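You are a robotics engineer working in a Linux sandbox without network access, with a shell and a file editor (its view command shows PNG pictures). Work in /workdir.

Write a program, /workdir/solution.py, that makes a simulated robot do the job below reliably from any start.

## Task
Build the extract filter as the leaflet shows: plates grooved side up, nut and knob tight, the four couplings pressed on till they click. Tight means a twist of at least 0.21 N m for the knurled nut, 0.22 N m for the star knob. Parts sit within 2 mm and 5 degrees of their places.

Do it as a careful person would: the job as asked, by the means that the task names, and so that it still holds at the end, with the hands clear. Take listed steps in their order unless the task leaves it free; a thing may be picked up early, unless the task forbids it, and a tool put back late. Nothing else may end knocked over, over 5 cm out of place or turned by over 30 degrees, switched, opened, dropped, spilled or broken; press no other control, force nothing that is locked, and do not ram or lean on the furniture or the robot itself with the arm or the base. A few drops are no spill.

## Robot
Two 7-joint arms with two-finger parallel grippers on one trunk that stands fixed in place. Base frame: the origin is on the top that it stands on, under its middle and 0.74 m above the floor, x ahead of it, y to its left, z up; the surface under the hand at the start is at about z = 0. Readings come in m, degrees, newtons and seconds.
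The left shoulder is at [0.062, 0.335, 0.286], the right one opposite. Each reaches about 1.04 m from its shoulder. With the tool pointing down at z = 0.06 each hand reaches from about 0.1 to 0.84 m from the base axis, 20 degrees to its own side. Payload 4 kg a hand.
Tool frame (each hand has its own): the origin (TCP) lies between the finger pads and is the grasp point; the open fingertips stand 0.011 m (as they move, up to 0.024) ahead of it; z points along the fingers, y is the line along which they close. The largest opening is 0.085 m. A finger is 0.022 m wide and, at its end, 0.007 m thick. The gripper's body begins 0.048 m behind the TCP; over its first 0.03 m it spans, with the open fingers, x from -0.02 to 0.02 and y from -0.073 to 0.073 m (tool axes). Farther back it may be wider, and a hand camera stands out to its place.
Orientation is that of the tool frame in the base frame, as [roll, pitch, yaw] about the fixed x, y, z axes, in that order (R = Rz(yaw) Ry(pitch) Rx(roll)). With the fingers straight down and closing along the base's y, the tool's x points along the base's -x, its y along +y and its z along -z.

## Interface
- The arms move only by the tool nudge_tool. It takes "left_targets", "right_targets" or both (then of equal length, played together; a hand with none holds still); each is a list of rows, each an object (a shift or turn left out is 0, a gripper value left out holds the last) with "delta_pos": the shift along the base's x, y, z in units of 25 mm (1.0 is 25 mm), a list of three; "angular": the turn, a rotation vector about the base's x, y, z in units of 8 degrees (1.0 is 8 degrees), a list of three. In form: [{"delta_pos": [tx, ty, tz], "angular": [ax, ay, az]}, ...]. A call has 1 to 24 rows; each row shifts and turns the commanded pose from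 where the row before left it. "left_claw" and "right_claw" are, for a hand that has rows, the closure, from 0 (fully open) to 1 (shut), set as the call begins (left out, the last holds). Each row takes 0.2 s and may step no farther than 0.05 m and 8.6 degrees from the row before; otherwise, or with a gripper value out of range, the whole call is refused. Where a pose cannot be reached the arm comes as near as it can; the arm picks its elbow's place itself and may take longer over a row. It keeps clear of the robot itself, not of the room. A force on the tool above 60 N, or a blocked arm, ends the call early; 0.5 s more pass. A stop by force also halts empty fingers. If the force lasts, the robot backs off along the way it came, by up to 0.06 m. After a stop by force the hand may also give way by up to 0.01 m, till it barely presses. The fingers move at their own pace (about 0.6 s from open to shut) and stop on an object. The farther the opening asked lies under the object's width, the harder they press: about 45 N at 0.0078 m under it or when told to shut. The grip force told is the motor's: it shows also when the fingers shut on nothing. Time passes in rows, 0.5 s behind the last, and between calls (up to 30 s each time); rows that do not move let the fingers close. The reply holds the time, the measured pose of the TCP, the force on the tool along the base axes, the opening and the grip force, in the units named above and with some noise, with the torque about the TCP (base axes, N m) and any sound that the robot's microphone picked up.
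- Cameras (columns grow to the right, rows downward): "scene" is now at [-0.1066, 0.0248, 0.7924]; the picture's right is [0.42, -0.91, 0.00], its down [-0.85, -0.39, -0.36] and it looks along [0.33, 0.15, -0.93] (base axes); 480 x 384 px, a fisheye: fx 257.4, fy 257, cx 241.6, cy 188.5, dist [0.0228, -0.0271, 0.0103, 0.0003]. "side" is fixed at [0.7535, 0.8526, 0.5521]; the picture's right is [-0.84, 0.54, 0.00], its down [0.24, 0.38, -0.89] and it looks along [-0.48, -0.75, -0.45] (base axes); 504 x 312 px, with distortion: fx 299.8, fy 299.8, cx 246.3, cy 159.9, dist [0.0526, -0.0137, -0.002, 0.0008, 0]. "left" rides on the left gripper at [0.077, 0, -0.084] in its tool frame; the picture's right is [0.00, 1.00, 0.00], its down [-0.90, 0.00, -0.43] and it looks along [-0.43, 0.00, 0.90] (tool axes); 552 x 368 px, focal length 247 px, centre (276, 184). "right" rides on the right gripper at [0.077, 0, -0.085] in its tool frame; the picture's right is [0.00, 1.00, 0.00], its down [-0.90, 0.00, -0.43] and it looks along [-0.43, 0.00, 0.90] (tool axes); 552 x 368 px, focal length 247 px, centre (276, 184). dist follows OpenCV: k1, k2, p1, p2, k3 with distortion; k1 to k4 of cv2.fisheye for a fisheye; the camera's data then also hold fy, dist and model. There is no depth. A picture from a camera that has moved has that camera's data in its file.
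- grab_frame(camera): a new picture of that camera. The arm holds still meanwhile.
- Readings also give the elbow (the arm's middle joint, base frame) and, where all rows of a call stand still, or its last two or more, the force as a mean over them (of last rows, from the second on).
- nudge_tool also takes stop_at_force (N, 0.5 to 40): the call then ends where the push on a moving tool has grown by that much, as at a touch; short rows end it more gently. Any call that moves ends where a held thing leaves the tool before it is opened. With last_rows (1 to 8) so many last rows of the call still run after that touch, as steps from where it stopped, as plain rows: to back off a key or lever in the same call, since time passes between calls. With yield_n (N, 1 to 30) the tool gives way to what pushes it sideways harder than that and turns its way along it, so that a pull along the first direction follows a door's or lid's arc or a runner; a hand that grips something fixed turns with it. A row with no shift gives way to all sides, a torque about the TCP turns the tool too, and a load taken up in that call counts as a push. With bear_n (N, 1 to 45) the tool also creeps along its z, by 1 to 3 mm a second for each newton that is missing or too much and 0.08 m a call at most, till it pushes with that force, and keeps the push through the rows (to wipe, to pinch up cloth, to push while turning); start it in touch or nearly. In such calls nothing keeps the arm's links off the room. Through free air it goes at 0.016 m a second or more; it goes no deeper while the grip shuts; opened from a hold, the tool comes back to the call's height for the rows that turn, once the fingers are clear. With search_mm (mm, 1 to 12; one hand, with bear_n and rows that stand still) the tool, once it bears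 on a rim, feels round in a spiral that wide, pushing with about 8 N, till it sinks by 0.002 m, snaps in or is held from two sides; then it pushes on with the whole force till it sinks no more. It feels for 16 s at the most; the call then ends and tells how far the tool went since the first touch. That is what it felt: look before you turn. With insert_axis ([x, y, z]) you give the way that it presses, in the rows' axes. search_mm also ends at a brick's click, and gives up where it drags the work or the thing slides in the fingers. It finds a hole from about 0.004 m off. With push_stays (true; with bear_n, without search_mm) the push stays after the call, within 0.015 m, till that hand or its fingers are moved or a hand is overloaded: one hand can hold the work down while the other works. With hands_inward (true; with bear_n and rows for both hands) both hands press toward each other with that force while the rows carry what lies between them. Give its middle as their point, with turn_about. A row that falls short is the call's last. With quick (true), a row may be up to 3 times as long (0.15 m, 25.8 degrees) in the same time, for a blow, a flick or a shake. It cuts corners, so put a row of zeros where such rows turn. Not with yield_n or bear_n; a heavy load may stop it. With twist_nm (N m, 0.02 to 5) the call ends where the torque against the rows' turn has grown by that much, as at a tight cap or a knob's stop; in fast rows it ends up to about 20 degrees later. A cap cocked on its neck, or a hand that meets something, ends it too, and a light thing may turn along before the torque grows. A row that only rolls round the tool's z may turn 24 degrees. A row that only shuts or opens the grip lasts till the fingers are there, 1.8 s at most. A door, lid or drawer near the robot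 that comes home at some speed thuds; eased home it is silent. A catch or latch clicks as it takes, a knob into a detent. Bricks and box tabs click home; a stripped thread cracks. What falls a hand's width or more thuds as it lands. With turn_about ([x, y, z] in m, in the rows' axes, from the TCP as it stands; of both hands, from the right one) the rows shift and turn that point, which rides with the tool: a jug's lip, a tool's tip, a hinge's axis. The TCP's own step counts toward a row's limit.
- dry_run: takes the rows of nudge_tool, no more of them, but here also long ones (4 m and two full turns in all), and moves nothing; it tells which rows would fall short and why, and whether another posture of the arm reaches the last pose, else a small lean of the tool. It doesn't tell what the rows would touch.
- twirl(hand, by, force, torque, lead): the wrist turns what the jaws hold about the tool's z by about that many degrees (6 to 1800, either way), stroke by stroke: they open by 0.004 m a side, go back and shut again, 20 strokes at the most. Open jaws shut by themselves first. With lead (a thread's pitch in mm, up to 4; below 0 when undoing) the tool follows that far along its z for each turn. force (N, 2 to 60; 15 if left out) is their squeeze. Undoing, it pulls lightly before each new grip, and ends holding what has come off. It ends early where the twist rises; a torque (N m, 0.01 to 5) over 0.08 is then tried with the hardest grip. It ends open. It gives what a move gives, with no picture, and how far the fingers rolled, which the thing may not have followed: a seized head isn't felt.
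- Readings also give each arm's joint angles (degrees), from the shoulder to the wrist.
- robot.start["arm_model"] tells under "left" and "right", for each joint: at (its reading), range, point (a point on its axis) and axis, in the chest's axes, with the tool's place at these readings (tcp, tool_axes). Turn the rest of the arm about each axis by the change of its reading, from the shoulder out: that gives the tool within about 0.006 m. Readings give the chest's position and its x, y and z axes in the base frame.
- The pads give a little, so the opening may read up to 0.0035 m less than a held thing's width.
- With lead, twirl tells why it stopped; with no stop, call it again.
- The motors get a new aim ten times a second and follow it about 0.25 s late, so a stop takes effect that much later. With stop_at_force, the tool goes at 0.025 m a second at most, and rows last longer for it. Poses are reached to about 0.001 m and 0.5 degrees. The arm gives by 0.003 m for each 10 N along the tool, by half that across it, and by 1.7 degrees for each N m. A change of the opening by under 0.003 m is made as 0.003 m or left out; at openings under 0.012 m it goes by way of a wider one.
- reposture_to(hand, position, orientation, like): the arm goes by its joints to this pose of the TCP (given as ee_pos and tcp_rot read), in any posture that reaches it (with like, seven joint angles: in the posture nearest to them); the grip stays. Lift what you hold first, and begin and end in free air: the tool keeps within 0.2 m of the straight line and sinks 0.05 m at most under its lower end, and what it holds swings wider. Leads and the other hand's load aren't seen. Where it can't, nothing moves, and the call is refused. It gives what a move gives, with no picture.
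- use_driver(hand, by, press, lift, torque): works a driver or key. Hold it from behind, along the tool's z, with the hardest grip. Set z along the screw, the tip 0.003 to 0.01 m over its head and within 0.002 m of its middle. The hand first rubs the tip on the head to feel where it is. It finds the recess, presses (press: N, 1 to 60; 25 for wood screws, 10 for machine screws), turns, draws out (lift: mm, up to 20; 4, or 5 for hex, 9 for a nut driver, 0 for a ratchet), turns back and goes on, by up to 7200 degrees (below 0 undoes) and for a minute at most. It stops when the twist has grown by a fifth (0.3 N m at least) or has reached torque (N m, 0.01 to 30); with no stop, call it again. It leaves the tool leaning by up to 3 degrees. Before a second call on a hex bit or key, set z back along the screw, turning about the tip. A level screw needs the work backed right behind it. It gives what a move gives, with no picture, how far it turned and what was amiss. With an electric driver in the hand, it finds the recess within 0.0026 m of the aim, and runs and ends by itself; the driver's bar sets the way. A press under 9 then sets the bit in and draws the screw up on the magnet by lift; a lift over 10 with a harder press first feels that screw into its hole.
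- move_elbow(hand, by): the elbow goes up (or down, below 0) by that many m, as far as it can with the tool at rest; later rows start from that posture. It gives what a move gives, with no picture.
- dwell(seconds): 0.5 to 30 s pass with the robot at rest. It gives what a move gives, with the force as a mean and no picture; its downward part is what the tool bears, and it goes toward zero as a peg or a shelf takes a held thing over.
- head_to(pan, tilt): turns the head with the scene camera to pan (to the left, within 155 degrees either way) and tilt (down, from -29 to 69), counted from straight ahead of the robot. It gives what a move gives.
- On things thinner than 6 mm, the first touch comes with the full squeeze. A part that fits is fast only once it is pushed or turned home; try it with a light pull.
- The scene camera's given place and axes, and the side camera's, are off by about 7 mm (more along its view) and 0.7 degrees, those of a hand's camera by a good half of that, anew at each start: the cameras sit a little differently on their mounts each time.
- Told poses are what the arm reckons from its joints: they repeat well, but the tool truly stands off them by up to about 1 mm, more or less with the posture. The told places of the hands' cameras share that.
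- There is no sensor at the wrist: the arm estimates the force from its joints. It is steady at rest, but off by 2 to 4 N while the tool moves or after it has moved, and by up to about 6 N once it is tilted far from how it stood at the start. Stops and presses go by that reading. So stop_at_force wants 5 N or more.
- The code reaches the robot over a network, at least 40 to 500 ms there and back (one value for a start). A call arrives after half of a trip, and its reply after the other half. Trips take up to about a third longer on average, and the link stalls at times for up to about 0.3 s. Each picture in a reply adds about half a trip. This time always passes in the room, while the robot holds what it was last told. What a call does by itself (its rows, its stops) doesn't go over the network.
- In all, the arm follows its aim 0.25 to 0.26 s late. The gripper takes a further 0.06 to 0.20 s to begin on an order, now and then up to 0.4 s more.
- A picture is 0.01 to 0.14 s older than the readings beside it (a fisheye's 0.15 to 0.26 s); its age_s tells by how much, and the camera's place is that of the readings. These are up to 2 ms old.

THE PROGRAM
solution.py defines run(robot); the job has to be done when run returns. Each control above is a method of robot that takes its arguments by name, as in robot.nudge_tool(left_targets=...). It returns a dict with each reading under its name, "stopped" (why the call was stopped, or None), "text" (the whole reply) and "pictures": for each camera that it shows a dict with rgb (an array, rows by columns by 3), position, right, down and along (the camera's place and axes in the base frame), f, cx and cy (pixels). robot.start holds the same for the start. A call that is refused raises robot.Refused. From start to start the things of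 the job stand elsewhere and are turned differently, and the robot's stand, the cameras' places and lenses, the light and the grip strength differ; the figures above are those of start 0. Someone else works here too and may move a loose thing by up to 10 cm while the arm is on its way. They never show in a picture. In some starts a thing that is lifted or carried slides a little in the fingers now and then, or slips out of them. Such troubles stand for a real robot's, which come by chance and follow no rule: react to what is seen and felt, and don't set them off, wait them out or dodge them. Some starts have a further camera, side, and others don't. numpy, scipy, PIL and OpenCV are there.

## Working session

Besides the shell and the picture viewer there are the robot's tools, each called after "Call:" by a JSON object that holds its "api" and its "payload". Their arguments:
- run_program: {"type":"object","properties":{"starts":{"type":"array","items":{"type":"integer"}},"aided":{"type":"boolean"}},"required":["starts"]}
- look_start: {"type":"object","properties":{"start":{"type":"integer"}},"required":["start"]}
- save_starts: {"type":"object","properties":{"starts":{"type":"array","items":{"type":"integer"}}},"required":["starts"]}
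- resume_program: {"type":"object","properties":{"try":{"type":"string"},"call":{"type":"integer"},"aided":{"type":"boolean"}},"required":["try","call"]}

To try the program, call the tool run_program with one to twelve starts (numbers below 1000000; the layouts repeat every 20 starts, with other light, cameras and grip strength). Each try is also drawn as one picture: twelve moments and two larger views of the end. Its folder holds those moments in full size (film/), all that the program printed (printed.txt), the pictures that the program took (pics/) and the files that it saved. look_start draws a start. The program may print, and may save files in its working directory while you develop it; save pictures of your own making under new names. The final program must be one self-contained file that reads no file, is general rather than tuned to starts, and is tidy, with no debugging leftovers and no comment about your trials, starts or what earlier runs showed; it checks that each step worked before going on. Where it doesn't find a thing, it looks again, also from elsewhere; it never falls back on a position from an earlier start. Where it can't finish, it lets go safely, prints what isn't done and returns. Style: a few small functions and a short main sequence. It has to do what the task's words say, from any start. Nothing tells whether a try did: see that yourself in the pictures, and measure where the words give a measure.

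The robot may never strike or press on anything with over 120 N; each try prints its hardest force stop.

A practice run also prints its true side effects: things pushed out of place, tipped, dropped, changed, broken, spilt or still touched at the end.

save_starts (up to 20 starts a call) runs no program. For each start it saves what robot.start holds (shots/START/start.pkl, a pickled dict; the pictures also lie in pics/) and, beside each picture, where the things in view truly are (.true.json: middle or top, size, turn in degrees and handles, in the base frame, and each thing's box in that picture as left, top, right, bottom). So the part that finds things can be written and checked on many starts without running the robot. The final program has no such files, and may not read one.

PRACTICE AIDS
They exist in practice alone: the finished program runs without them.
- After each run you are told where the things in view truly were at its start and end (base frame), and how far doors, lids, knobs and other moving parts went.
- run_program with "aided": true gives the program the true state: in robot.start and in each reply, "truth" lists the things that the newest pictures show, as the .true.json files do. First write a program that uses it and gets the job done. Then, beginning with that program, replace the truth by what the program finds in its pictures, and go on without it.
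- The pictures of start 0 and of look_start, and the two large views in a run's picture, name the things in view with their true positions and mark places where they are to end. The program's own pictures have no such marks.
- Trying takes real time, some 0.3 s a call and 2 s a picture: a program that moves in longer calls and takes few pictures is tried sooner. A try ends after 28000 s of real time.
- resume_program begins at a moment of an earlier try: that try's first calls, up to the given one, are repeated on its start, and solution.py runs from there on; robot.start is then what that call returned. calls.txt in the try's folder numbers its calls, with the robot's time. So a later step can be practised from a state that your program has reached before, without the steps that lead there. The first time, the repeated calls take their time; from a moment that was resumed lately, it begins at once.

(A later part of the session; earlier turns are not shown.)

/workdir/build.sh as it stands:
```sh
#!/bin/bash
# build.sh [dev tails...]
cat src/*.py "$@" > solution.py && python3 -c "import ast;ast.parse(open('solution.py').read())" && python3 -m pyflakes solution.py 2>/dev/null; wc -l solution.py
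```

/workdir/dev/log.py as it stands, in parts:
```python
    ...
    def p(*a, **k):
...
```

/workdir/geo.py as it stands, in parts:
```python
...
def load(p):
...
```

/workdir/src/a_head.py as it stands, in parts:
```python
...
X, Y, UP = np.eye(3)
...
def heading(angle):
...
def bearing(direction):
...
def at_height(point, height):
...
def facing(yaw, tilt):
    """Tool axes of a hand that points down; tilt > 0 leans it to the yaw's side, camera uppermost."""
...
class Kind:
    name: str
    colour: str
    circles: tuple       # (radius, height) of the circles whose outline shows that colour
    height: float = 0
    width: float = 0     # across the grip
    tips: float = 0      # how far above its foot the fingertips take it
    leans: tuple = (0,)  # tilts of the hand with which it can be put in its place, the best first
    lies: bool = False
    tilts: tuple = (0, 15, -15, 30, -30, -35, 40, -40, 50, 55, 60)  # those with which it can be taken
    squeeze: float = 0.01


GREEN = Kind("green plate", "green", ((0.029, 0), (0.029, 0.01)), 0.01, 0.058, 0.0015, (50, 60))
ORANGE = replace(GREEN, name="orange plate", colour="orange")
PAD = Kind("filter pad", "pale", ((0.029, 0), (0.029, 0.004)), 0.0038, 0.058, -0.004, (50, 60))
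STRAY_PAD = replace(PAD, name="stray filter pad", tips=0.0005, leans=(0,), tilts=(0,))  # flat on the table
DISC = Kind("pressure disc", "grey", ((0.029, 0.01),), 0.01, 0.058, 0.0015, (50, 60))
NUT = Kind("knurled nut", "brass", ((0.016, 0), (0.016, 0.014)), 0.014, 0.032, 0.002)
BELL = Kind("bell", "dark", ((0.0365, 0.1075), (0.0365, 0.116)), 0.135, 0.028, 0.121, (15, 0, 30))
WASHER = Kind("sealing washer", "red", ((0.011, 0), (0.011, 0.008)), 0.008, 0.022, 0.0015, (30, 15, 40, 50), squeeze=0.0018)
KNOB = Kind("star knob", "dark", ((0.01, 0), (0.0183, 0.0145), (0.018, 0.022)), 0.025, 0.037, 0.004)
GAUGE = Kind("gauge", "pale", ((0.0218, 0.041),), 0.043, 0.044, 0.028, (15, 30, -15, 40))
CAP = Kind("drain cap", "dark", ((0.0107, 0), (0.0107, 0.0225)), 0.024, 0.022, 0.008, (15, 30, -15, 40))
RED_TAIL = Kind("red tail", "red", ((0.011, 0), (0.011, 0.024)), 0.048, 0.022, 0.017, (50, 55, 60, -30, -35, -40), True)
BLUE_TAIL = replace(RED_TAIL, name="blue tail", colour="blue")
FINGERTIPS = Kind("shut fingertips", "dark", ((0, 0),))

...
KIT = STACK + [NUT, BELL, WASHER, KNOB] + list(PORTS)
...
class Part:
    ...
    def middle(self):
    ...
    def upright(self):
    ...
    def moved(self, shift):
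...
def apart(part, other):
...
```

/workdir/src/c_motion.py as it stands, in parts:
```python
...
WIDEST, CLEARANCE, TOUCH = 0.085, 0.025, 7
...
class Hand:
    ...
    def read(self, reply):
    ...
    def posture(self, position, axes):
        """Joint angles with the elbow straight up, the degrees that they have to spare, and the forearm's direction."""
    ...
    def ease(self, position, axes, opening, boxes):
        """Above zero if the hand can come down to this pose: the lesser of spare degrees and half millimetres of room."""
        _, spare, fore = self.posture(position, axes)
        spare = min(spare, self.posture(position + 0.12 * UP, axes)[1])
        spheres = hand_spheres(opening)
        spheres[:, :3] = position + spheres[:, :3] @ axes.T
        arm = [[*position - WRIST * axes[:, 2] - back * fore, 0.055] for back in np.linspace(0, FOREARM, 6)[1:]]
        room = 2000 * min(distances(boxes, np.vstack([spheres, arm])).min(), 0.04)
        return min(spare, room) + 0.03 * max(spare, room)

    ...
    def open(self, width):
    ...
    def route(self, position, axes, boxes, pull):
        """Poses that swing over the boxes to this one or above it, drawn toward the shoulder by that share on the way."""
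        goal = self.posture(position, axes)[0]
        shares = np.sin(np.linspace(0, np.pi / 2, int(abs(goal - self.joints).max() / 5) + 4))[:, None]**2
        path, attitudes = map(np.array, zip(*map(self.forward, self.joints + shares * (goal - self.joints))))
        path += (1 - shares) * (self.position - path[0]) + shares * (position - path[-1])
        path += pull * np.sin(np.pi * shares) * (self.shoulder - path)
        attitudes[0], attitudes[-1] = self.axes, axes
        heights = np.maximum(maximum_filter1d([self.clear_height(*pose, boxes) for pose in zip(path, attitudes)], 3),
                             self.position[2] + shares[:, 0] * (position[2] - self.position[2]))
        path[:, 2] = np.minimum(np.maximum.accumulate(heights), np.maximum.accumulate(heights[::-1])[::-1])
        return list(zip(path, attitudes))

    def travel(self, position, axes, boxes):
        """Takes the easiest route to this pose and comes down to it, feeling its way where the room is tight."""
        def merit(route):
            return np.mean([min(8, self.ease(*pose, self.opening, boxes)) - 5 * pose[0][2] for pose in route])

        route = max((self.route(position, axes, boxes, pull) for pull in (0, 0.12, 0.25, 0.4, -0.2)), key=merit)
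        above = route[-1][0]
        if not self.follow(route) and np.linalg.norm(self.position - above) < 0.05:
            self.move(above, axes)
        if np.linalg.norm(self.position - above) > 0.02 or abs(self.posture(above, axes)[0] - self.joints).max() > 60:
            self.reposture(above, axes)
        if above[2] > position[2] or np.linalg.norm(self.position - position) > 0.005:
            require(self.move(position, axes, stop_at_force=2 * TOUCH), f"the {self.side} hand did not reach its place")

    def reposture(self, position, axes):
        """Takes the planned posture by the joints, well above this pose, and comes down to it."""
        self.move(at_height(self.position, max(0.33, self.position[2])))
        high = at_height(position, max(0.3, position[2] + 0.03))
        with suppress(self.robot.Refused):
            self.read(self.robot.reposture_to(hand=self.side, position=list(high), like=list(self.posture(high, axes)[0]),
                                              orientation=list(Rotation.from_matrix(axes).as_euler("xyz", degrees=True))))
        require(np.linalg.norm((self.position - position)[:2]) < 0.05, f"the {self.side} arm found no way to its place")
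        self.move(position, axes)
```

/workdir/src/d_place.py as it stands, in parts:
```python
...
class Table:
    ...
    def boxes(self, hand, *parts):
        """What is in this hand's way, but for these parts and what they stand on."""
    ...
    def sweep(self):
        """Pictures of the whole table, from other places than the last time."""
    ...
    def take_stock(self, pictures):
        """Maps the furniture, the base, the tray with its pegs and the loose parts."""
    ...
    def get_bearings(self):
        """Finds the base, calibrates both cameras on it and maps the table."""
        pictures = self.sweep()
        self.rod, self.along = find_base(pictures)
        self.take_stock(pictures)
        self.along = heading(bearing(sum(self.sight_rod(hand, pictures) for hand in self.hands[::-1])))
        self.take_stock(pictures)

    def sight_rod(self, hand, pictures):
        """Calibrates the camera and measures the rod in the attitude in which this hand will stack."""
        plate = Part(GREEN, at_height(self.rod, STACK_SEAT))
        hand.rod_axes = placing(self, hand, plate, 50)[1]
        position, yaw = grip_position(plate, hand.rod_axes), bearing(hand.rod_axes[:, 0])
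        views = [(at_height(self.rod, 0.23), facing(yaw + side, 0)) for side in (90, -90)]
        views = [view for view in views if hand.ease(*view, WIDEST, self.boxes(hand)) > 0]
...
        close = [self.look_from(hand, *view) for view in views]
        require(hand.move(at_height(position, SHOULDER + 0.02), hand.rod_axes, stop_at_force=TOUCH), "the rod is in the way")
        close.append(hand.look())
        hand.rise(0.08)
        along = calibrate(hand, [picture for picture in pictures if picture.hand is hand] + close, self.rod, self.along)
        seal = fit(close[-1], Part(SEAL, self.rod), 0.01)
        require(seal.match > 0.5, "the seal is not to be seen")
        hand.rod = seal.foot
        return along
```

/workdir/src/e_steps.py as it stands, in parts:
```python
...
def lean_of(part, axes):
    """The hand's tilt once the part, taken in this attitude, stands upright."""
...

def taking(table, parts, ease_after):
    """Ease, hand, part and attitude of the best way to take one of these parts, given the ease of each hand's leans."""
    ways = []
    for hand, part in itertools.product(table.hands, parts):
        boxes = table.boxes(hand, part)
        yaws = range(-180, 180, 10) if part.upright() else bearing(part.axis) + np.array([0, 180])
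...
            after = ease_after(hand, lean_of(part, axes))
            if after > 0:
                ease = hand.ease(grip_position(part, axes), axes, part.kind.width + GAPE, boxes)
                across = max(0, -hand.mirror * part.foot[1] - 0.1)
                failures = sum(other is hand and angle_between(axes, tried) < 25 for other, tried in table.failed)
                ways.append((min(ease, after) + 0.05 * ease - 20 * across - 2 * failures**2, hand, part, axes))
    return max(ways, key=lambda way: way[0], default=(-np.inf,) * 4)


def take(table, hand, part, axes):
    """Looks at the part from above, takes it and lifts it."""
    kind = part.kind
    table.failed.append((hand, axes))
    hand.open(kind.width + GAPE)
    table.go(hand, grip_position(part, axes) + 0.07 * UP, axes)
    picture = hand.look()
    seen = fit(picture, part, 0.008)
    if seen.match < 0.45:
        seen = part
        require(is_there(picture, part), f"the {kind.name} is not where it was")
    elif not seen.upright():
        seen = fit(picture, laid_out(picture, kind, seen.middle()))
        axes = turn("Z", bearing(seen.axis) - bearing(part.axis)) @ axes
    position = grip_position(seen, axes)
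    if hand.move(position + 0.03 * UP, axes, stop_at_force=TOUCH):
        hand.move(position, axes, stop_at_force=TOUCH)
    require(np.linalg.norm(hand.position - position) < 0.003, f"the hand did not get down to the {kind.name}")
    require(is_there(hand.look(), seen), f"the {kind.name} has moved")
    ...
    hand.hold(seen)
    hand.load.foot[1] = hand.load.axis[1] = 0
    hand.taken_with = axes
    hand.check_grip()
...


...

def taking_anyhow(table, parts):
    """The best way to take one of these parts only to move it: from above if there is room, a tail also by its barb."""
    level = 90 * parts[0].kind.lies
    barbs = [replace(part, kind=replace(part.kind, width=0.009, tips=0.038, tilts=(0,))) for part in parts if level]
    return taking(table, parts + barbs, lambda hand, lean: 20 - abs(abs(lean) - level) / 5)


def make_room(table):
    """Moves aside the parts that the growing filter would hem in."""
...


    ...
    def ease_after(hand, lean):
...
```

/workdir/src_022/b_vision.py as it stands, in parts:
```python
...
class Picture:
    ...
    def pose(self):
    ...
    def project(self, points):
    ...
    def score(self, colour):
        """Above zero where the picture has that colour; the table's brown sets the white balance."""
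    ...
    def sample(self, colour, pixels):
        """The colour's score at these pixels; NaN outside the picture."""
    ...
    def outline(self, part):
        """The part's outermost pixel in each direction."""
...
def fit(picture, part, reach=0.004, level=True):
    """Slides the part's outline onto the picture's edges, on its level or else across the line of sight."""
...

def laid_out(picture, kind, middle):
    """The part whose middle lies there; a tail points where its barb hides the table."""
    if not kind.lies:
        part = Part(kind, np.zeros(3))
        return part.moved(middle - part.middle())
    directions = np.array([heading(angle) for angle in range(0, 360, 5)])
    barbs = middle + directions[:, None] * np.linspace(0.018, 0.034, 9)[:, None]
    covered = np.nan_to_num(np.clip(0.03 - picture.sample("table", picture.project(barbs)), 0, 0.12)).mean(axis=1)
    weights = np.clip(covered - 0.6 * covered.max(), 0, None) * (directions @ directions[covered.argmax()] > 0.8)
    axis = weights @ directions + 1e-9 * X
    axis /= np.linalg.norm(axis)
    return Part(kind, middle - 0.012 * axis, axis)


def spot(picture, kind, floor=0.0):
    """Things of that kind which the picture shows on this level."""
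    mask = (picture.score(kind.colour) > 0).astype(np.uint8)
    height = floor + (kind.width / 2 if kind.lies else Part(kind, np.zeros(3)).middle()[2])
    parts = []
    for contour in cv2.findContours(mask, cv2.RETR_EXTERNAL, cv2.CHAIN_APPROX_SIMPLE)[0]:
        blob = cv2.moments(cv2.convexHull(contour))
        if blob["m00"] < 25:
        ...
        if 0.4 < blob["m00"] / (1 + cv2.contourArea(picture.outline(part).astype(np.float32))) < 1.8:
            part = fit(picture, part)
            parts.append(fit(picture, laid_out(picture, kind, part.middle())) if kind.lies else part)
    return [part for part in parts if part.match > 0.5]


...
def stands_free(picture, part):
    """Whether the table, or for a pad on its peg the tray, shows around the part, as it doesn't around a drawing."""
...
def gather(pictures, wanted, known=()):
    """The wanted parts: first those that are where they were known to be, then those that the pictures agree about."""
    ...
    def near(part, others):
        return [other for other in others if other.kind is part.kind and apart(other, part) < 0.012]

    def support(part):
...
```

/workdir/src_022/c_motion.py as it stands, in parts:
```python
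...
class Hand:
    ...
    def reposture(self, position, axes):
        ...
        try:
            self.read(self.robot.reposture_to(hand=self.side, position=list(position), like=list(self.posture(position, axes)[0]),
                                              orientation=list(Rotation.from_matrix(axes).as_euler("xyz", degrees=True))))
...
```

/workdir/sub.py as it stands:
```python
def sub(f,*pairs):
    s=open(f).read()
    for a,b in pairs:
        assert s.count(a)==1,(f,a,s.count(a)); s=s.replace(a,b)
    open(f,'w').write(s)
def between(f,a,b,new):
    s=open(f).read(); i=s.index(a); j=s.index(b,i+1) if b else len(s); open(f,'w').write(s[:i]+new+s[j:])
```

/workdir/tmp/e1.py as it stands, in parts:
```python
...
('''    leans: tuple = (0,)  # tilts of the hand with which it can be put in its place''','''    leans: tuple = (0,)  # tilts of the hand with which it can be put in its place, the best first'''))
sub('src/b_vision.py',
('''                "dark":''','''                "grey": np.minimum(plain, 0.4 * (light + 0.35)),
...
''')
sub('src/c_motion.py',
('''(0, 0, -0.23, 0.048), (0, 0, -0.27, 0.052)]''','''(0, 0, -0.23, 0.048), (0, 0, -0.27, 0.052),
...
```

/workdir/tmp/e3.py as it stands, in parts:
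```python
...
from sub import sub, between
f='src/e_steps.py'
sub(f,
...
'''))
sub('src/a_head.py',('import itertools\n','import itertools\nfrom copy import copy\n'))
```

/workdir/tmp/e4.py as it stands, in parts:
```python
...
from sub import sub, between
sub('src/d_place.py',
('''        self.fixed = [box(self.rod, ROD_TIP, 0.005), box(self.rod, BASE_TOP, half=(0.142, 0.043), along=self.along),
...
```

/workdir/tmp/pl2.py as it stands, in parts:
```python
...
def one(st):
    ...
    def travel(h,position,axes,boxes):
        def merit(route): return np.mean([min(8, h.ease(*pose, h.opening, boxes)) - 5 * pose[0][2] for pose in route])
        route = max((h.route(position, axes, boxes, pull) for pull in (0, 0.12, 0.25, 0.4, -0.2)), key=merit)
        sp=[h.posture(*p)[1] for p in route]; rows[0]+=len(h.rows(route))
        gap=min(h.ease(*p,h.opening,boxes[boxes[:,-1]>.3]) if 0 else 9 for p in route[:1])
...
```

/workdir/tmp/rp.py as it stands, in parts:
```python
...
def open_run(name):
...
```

View /workdir/tmp/m.png

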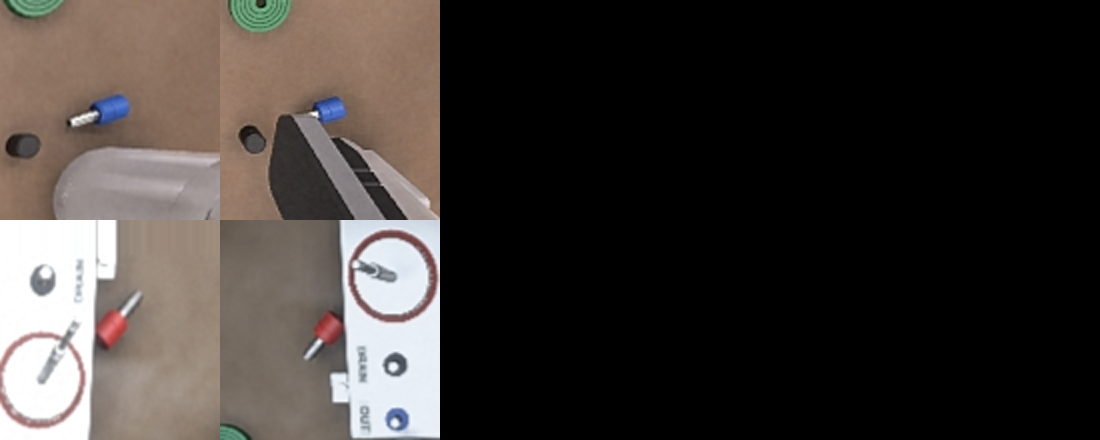

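```bash
cd /workdir && python3 - <<'E'
from sub import *
A,B,C,D,E='src/a_head.py','src/b_vision.py','src/c_motion.py','src/d_place.py','src/e_steps.py'
between(A,"    lies: bool = False\n","\n\nGREEN =",'''    tilts: tuple = (0, 15, -15, 30, -30, -35, 40, -40, 50, 55, 60)  # those with which it can be taken
    yaws: tuple = tuple(range(-180, 180, 10))                       # likewise, from its axis if it lies
    lies: bool = False
    squeeze: float = 0.01
''')
sub(A,('0.048, 0.022, 0.017, (50, 55, 60, -30, -35, -40), True)','0.048, 0.022, 0.017, (50, 55, 60, -30, -35, -40),\n                yaws=(0, 180), lies=True)'),
 ('FINGERTIPS = Kind(','''BY_BARB = {"width": 0.009, "tips": 0.038, "tilts": (0,)}  # other grips on a tail, good only for moving it
BY_ENDS = {"width": 0.048, "tips": 0.024, "tilts": (0, 30, -30, 40, -40, 50, -50), "yaws": (90, -90)}
FINGERTIPS = Kind('''))
between(B,"def laid_out(","def spot(",'''def laid_out(picture, kind, middle):
    """The part whose middle lies there; a tail points where its barb hides a strip of the table."""
    if not kind.lies:
        part = Part(kind, np.zeros(3), match=1)
        return part.moved(middle - part.middle())
    directions = np.array([heading(angle) for angle in range(0, 360, 5)])

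    def hidden(aside):
        line = directions[:, None] * np.linspace(0.02, 0.034, 8)[:, None] + aside * np.cross(UP, directions)[:, None]
        return np.nan_to_num(np.clip(0.25 - picture.sample("table", picture.project(middle + line)) / 0.12, 0, 1)).mean(axis=1)

    strips = hidden(0) - (hidden(0.01) + hidden(-0.01)) / 2
    weights = np.clip(strips - 0.5 * strips.max(), 0, None) * (directions @ directions[strips.argmax()] > 0.8)
    axis = heading(bearing(weights @ directions))
    return Part(kind, middle - 0.012 * axis, axis, 0.4 + 0.7 * strips.max())


''')
sub(B,("""            part = fit(picture, part)
            parts.append(fit(picture, laid_out(picture, kind, part.middle())) if kind.lies else part)
""","""            part = fit(picture, part)
            laid = laid_out(picture, kind, part.middle())
            parts.append(replace(laid, match=min(laid.match, fit(picture, laid).match)) if kind.lies else part)
"""),("Part(kind, np.zeros(3), match=1)","Part(kind, np.zeros(3))"))
sub(C,("self.posture(position + 0.12 * UP, axes)[1])","self.posture(at_height(position, max(0.22, position[2] + 0.08)), axes)[1])"),
 ("abs(self.posture(above, axes)[0] - self.joints).max() > 60","abs(self.posture(position, axes)[0] - self.joints).max() > 70"),
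 ("like=list(self.posture(high, axes)[0])","like=list(self.posture(position, axes)[0])"))
sub(D,("""        views = [view for view in views if hand.ease(*view, WIDEST, self.boxes(hand)) > 0]
        views += [(at_height(position, height), hand.rod_axes) for height in (0.3, 0.22)]
""","""        views = [view for view in views + [(at_height(position, 0.3), hand.rod_axes)]
                 if hand.ease(*view, WIDEST, self.boxes(hand)) > 0] + [(at_height(position, 0.22), hand.rod_axes)]
"""),
("""        self.take_stock(pictures)
        self.along = heading(""","""        self.take_stock(pictures)
        if len(self.loose) < len(KIT):
            pictures += self.sweep()
            self.take_stock(pictures)
        self.along = heading("""))
sub(E,("""def taking(table, parts, ease_after):
    \"\"\"Ease, hand, part and attitude of the best way to take one of these parts, given the ease of each hand's leans.\"\"\"""","""def taking(table, parts, ease_after=None):
    \"\"\"Ease, hand, part and attitude of the best way to take one of these parts, given the ease of each hand's leans.\"\"\""""),
 ("""        yaws = range(-180, 180, 10) if part.upright() else bearing(part.axis) + np.array([0, 180])
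        for axes in itertools.starmap(facing, itertools.product(yaws, part.kind.tilts)):
            after = ease_after(hand, lean_of(part, axes))
""","""        for yaw, tilt in itertools.product(part.kind.yaws, part.kind.tilts):
            axes = facing(yaw + part.kind.lies * bearing(part.axis), tilt)
            after = ease_after(hand, lean_of(part, axes)) if ease_after else part.kind.ease - abs(tilt) / 5
""".replace("part.kind.ease","(20 if part.kind in KIT else 14)")),
 ("    hand.load.foot[1] = hand.load.axis[1] = 0\n","    hand.load.axis[1] = round(hand.load.axis[1])  # the fingers square and centre it\n    hand.load.foot[1] = -kind.tips * hand.load.axis[1]\n"))
between(E,"def taking_anyhow(","def make_room(",'''def taking_anyhow(table, parts):
    """The best way to take one of these parts only to move it."""
    return taking(table, parts + [replace(part, kind=replace(part.kind, **grip))
                                  for part in parts if part.kind.lies for grip in (BY_BARB, BY_ENDS)])


''')
E
cat > tmp/t2.py <<'E'
exec(open('tmp/pl.py').read().split("if __name__")[0])
import json
for st in list(range(10))+list(range(30,40)):
    PP,log=open_run('%s_start%d'%('021' if st<20 else '022',st)); P=[PP[k] for k in sorted(PP)[:6]]
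    T={t['name']:t for f in glob.glob('shots/%d/pics/*.true.json'%(st%20)) for t in (lambda d:d if isinstance(d,list) else d['things'])(json.load(open(f)))}
    g=gather(P,[RED_TAIL,BLUE_TAIL]); s=''
    for part in g:
        tr=T.get('inlet tail' if part.kind is RED_TAIL else 'outlet tail')
        s+=' | %s %d (true %s): '%(part.kind.name[0],bearing(part.axis),tr and round(tr['yaw']))+' '.join('%d/%.1f'%(bearing(p.axis),p.match) for pic in P for p in spot(pic,part.kind) if apart(p,part)<.02)
    print(st,s)
E
OMP_NUM_THREADS=1 python3 tmp/t2.py
```

```text
0  | b 138 (true None): 139/0.9 138/1.0 136/1.0 | r -134 (true -135): -134/1.0 -135/1.0 -136/0.9
1  | r -49 (true -49): -49/1.0 -49/1.0 -52/0.7 | b 102 (true None): 105/0.9 102/1.0
2  | b 151 (true None): 151/1.0 149/1.0 | r -140 (true -142): -140/1.0 -142/0.9
3  | b 48 (true None): 48/1.0 50/1.0 50/1.0 | r -53 (true -51): -53/1.0 -51/0.9
4  | b -157 (true None): -157/1.0 -160/1.0 | r 175 (true 177): 177/1.0 175/1.0
5  | b -63 (true None): -63/1.0 -63/1.0 -62/0.8 | r 103 (true 106): 103/0.8 176/0.7
6  | b 121 (true None): 121/1.0 118/1.0 | r 96 (true 97): 97/1.0 96/1.0
7  | b 113 (true None): 117/1.0 112/0.9 113/1.0 | r 69 (true 69): 68/1.0 69/1.0
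8  | b -73 (true None): -73/1.0 -70/1.0 -70/1.0 | r -151 (true -152): -152/0.9 -151/1.0 -152/1.0
9  | r 87 (true 87): 87/0.8 88/0.7 126/0.8 | b 152 (true None): 152/0.9 151/0.8
30  | r -126 (true -127): -126/1.0 -128/0.9 -134/0.8 | b 19 (true None): 19/0.9 20/0.8
31  | r -13 (true -12): -13/1.0 -11/1.0 | b 157 (true None): 157/1.0 154/1.0
32  | b 110 (true None): 110/1.0 108/1.0 | r -99 (true -101): -99/1.0 -100/1.0
33  | r -84 (true -83): -84/1.0 -84/1.0 -83/0.9 | b 68 (true None): 68/1.0 68/1.0 69/0.9
34  | r -128 (true -132): -128/0.9 -129/0.6 -128/1.0 | b 141 (true None): 141/1.0 139/0.9
35  | r -65 (true -64): -65/1.0 -64/1.0 -65/1.0 | b -33 (true None): -33/1.0 -31/0.9
36  | b -28 (true None): -28/1.0 -26/1.0 -25/0.9 | r -11 (true -14): -13/1.0 -11/1.0
37  | r -156 (true -160): -156/1.0 -159/1.0 -160/1.0 | b 131 (true None): 132/0.9 131/1.0
38  | b -83 (true None): -83/1.0 -84/1.0 -82/0.9 | r 42 (true 39): 38/1.0 42/1.0 41/0.9
39  | r -32 (true -32): -32/1.0 -31/0.9 | b -142 (true None): -142/1.0 -142/0.9
```

```bash
cd /workdir && python3 - <<'E'
from sub import *
sub('src/b_vision.py',("        return [other for other in others if other.kind is part.kind and apart(other, part) < 0.012]","        return [other for other in others\n                if other.kind is part.kind and apart(other, part) < 0.012 and other.axis @ part.axis > 0.95]"))
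E
cat > tmp/t1.py <<'E'
exec(open('tmp/pl.py').read().split("if __name__")[0])
import json
ims=[]
for st in list(range(10))+list(range(30,40)):
    PP,log=open_run('%s_start%d'%('021' if st<20 else '022',st)); P=[PP[k] for k in sorted(PP)[:6]]
    g=gather(P,KIT); miss=list(KIT)
    for p in g: miss.remove(p.kind)
    bells=[p for p in g if p.kind is BELL]
    print(st,[k.name for k in miss],[round(float(p.match),2) for pic in P for p in spot(pic,BELL) if stands_free(pic,p)],end=' | ')
    if st==34:
        T={t['name']:t for f in glob.glob('shots/14/pics/*.true.json') for t in (lambda d:d if isinstance(d,list) else d['things'])(json.load(open(f)))}
        part=Part(BELL,at_height(T['filter bell']['centre'],0)); print(part.foot)
        for pic in P:
            c=pic.project(part.middle())
            if -20<c[0]<570 and -20<c[1]<390:
                im=pic.rgb[:,:,::-1].copy(); f=fit(pic,part); print(f.match,stands_free(pic,f),[(p.foot,p.match) for p in spot(pic,BELL)])
                m=(pic.score('dark')>0).astype('u1')[...,None].repeat(3,2)*255
                ims+= [cv2.resize(cv2.getRectSubPix(x,(150,150),tuple(map(float,c))),None,fx=1.5,fy=1.5) for x in (im,m)]
cv2.imwrite('tmp/m.png',np.hstack(ims))
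E
OMP_NUM_THREADS=1 python3 tmp/t1.py; OMP_NUM_THREADS=1 python3 tmp/pl2.py 2>&1 | sed -E 's/\[[a-z]+ [lr] sp-[12]@[^]]*\]; ?//g; s/moved /mv /g' | cut -c1-320
```

```text
0 [] [1.0, 0.92] | 1 [] [0.98, 1.0] | 2 [] [1.0, 1.0] | 3 [] [1.0] | 4 [] [1.0] | 5 [] [1.0, 0.98] | 6 [] [1.0, 0.98] | 7 [] [1.0, 1.0, 0.92] | 8 [] [1.0, 0.98] | 9 [] [1.0, 1.0] | 30 [] [0.96, 0.79] | 31 [] [1.0, 1.0] | 32 [] [1.0, 1.0, 0.96] | 33 [] [1.0, 1.0] | 34 ['bell'] [] | [ 0.246 -0.227  0.   ]
0.9375 True []
0.8958333333333334 True []
35 [] [1.0, 0.88] | 36 [] [1.0, 0.57] | 37 [] [1.0] | 38 [] [0.92, 0.98] | 39 [] [1.0, 1.0] | 0 rows 2215: take plat r e3 20/50 w58; mv red tail
1 rows 1819: [plat r sp-1@68/69 z0.23 room46 jump7]
2 rows 2402: take plat r e3 -260/50 w58; mv red tail; mv blue tail
3 rows 2293: top gaug e9 40/15; mv red tail; top tail e9 -60/15
4 rows 2627: mv green plate; [wash r sp0@16/23 z0.25 room57 jump350]; [wash r sp0@7/28 z0.26 room71 jump353]; mv red tail; mv blue tail
5 rows 1839: take plat l e3 -100/50 w58
6 rows 2005: mv star knob; mv blue tail
7 rows 1638: mv star knob
8 rows 2727: mv green plate; mv star knob; mv red tail
9 rows 2062: mv star knob; mv blue tail
30 rows 2215: mv orange plate; mv blue tail
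31 rows 2178: mv orange plate; mv star knob; mv blue tail
32 rows 2438: mv knurled nut
33 rows 2515: [pad l sp1@0/29 z0.25 room-53 jump8]; top gaug e9 40/15; mv red tail; top tail e9 -60/15
34 rows 1754: take room l e4 51/0 w9; mv red tail; mv knurled nut; !!no bell is to be seen; take tail r e3 -69/50 w22
35 rows 2512: take room l e2 -246/0 w9; mv red tail; mv knurled nut
36 rows 2357: mv red tail; place tail e2
37 rows 2575: mv green plate; mv star knob; mv blue tail
38 rows 2539: mv orange plate; mv green plate; mv knurled nut; mv drain cap; mv blue tail
39 rows 2081: mv star knob
```

View /workdir/tmp/m.png

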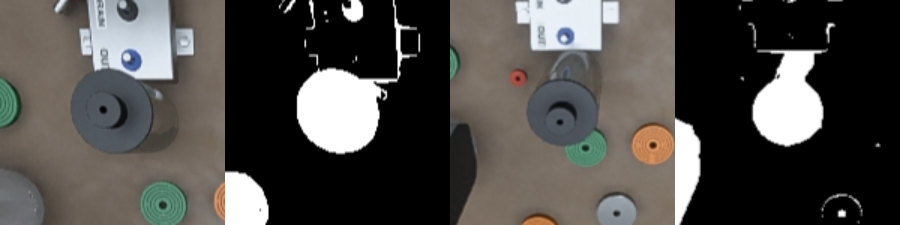

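```bash
cd /workdir && python3 - <<'E'
from sub import *
sub('src/b_vision.py',("""    parts = []
    for contour in cv2.findContours(mask, cv2.RETR_EXTERNAL, cv2.CHAIN_APPROX_SIMPLE)[0]:
""","""    cores = cv2.morphologyEx(mask, cv2.MORPH_OPEN, cv2.getStructuringElement(cv2.MORPH_ELLIPSE, (7, 7)))
    parts = []
    for contour in sum((cv2.findContours(blobs, cv2.RETR_EXTERNAL, cv2.CHAIN_APPROX_SIMPLE)[0] for blobs in (mask, cores)), ()):
"""),("""            parts.append(replace(laid, match=min(laid.match, fit(picture, laid).match)) if kind.lies else part)
    return [part for part in parts if part.match > 0.5]
""","""            if kind.lies:
                part = replace(laid, match=min(laid.match, fit(picture, laid).match))
            if part.match > 0.5 and all(apart(part, other) > 0.005 for other in parts):
                parts.append(part)
    return parts
"""),("""            laid = laid_out(picture, kind, part.middle())
            if kind.lies:
""","""            if kind.lies:
                laid = laid_out(picture, kind, part.middle())
"""))
sub('src/c_motion.py',("        path += pull * np.sin(np.pi * shares) * (self.shoulder - path)\n","        path += pull * np.sin(np.pi * shares) * [heading(bearing(self.shoulder - point)) for point in path]\n"),
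 ("drawn toward the shoulder by that share on the way","drawn that far toward the shoulder on the way"),
 ("""            return np.mean([min(8, self.ease(*pose, self.opening, boxes)) - 5 * pose[0][2] for pose in route])
""","""            eases = np.minimum(8, [self.ease(*pose, self.opening, boxes) for pose in route])
            return eases.min() + eases.mean() - 5 * max(point[2] for point, _ in route)
"""),("(0, 0.12, 0.25, 0.4, -0.2)","(0, 0.06, 0.12, 0.2, -0.08, -0.16)"))
sub('tmp/pl2.py',("def merit(route): return np.mean([min(8, h.ease(*pose, h.opening, boxes)) - 5 * pose[0][2] for pose in route])","""def merit(route):
            eases = np.minimum(8, [h.ease(*pose, h.opening, boxes) for pose in route])
            return eases.min() + eases.mean() - 5 * max(point[2] for point, _ in route)"""),("(0, 0.12, 0.25, 0.4, -0.2)","(0, 0.06, 0.12, 0.2, -0.08, -0.16)"))
E
cat > tmp/t3.py <<'E'
exec(open('tmp/pl.py').read().split("if __name__")[0])
import json
N={GREEN:'outlet plate',ORANGE:'inlet plate',PAD:'filter pad',DISC:'pressure disc',NUT:'knurled nut',BELL:'filter bell',WASHER:'sealing washer',KNOB:'star knob',GAUGE:'pressure gauge',RED_TAIL:'inlet tail'}
for st in list(range(10))+list(range(30,40)):
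    PP,log=open_run('%s_start%d'%('021' if st<20 else '022',st)); P=[PP[k] for k in sorted(PP)[:6]]
    g=gather(P,KIT*2); s=''
    for k in list(dict.fromkeys(KIT))+[STRAY_PAD]:
        L=[p for p in g if p.kind is k]; n=KIT.count(k)
        if len(L)!=n: s+=' %s:'%k.name+','.join('%.2f%s'%(p.match,'' if i<n else p.foot[:2].round(2)) for i,p in enumerate(L[max(0,n-1):],max(0,n-1)))
    if s: print(st,s)
E
OMP_NUM_THREADS=1 python3 tmp/t3.py;  OMP_NUM_THREADS=1 python3 tmp/pl2.py 2>&1 | sed -E 's/\[[a-z]+ [lr] sp-?[012]@[^]]* room[0-9][^]]*\];? ?//g; s/moved [a-z]+ [a-z]+;? ?//g' | cut -c1-320 | grep -v ': $'
```

```text
0  drain cap:1.00,0.62[0.57 0.32]
1  knurled nut:1.00,0.88[0.4  0.53] drain cap:1.00,0.69[0.56 0.19]
2  drain cap:1.00,0.60[ 0.34 -0.09]
3  pressure disc:1.00,1.00[0.47 0.49] knurled nut:1.00,0.54[0.3  0.26] drain cap:1.00,0.67[ 0.53 -0.46]
4  pressure disc:1.00,1.00[0.53 0.61]
5  knurled nut:1.00,0.94[0.44 0.35] gauge:1.00,0.71[ 0.42 -0.56] drain cap:1.00,0.58[-0.01 -0.6 ]
6  knurled nut:1.00,0.92[0.46 0.43] gauge:1.00,0.58[ 0.36 -0.46] drain cap:1.00,0.62[ 0.34 -0.09]
7  drain cap:1.00,0.71[ 0.58 -0.6 ]
8  knurled nut:1.00,0.90[0.41 0.37] drain cap:1.00,0.96[ 0.58 -0.6 ] stray filter pad:0.58[ 0.46 -0.62]
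9  knurled nut:1.00,0.96[0.42 0.37]
31  knurled nut:1.00,0.85[0.36 0.54] gauge:1.00,0.59[ 0.17 -0.56] drain cap:1.00,0.79[ 0.58 -0.6 ] stray filter pad:0.62[ 0.47 -0.62]
32  drain cap:1.00,0.69[ 0.58 -0.7 ]
33  knurled nut:1.00,0.77[-0.04  0.56]
34  pressure disc:1.00,0.54[ 0.44 -0.66] knurled nut:1.00,0.58[0.3  0.06] drain cap:1.00,0.73[ 0.53 -0.65]
35  drain cap:1.00,0.54[ 0.35 -0.22]
36  drain cap:1.00,0.58[0.32 0.24]
37  knurled nut:1.00,0.88[0.3  0.42]
38  knurled nut:1.00,0.83[0.5  0.44] drain cap:1.00,0.79[ 0.53 -0.55] stray filter pad:0.52[ 0.13 -0.57]
39  gauge:1.00,0.71[ 0.42 -0.57] stray filter pad:0.71[ 0.47 -0.62]
0 rows 2206: take plat r e3 20/50 w58; 
2 rows 2385: take plat r e3 -260/50 w58; 
3 rows 2305: top gaug e9 40/15; top tail e9 -60/15
5 rows 1837: take plat l e3 -100/50 w58
8 rows 2718: [pad r sp11@0/55 z0.23 room-4 jump8]; [pad r sp8@54/55 z0.25 room-6 jump8]; 
33 rows 2518: top gaug e9 40/15; top tail e9 -60/15
34 rows 2005: take room l e4 51/0 w9; take tail r e3 -69/50 w22
35 rows 2502: take room l e2 -246/0 w9; 
36 rows 2344: place tail e2
```

```bash
cd /workdir && cat > tmp/t1.py <<'E'
exec(open('tmp/pl.py').read().split("if __name__")[0])
ims=[]
for st,k,xy in ((3,DISC,(.47,.49)),(4,DISC,(.53,.61)),(9,NUT,(.42,.37)),(33,NUT,(-.04,.56)),(1,NUT,(.4,.53)),(8,CAP,(.58,-.6))):
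    PP,log=open_run('%s_start%d'%('021' if st<20 else '022',st)); P=[PP[k] for k in sorted(PP)[:6]]
    S=[(p.match,i,p) for i,pic in enumerate(P) for p in spot(pic,k) if np.linalg.norm(p.foot[:2]-xy)<.015]
    m,i,p=max(S,key=lambda s:s[0]); print(st,len(S),[round(float(q.match),2) for pic in P for q in spot(pic,k) if stands_free(pic,q)]); im=P[i].rgb[:,:,::-1].copy(); cv2.polylines(im,[P[i].outline(p).astype('i4')],True,(255,0,255))
    ims.append(cv2.resize(cv2.getRectSubPix(im,(100,100),tuple(map(float,P[i].project(p.middle())))),None,fx=1.6,fy=1.6))
cv2.imwrite('tmp/m.png',np.hstack(ims))
E
python3 tmp/t1.py; ./build.sh dev/log.py
```

```text
3 1 [1.0, 1.0, 1.0]
4 1 [1.0, 1.0, 1.0]
9 1 [0.96, 1.0, 1.0, 1.0]
33 1 [0.77, 1.0, 1.0, 1.0]
1 1 [0.65, 0.96, 0.88, 0.9, 1.0]
8 1 [1.0, 1.0, 0.77, 0.96, 0.79]
1093 solution.py
```

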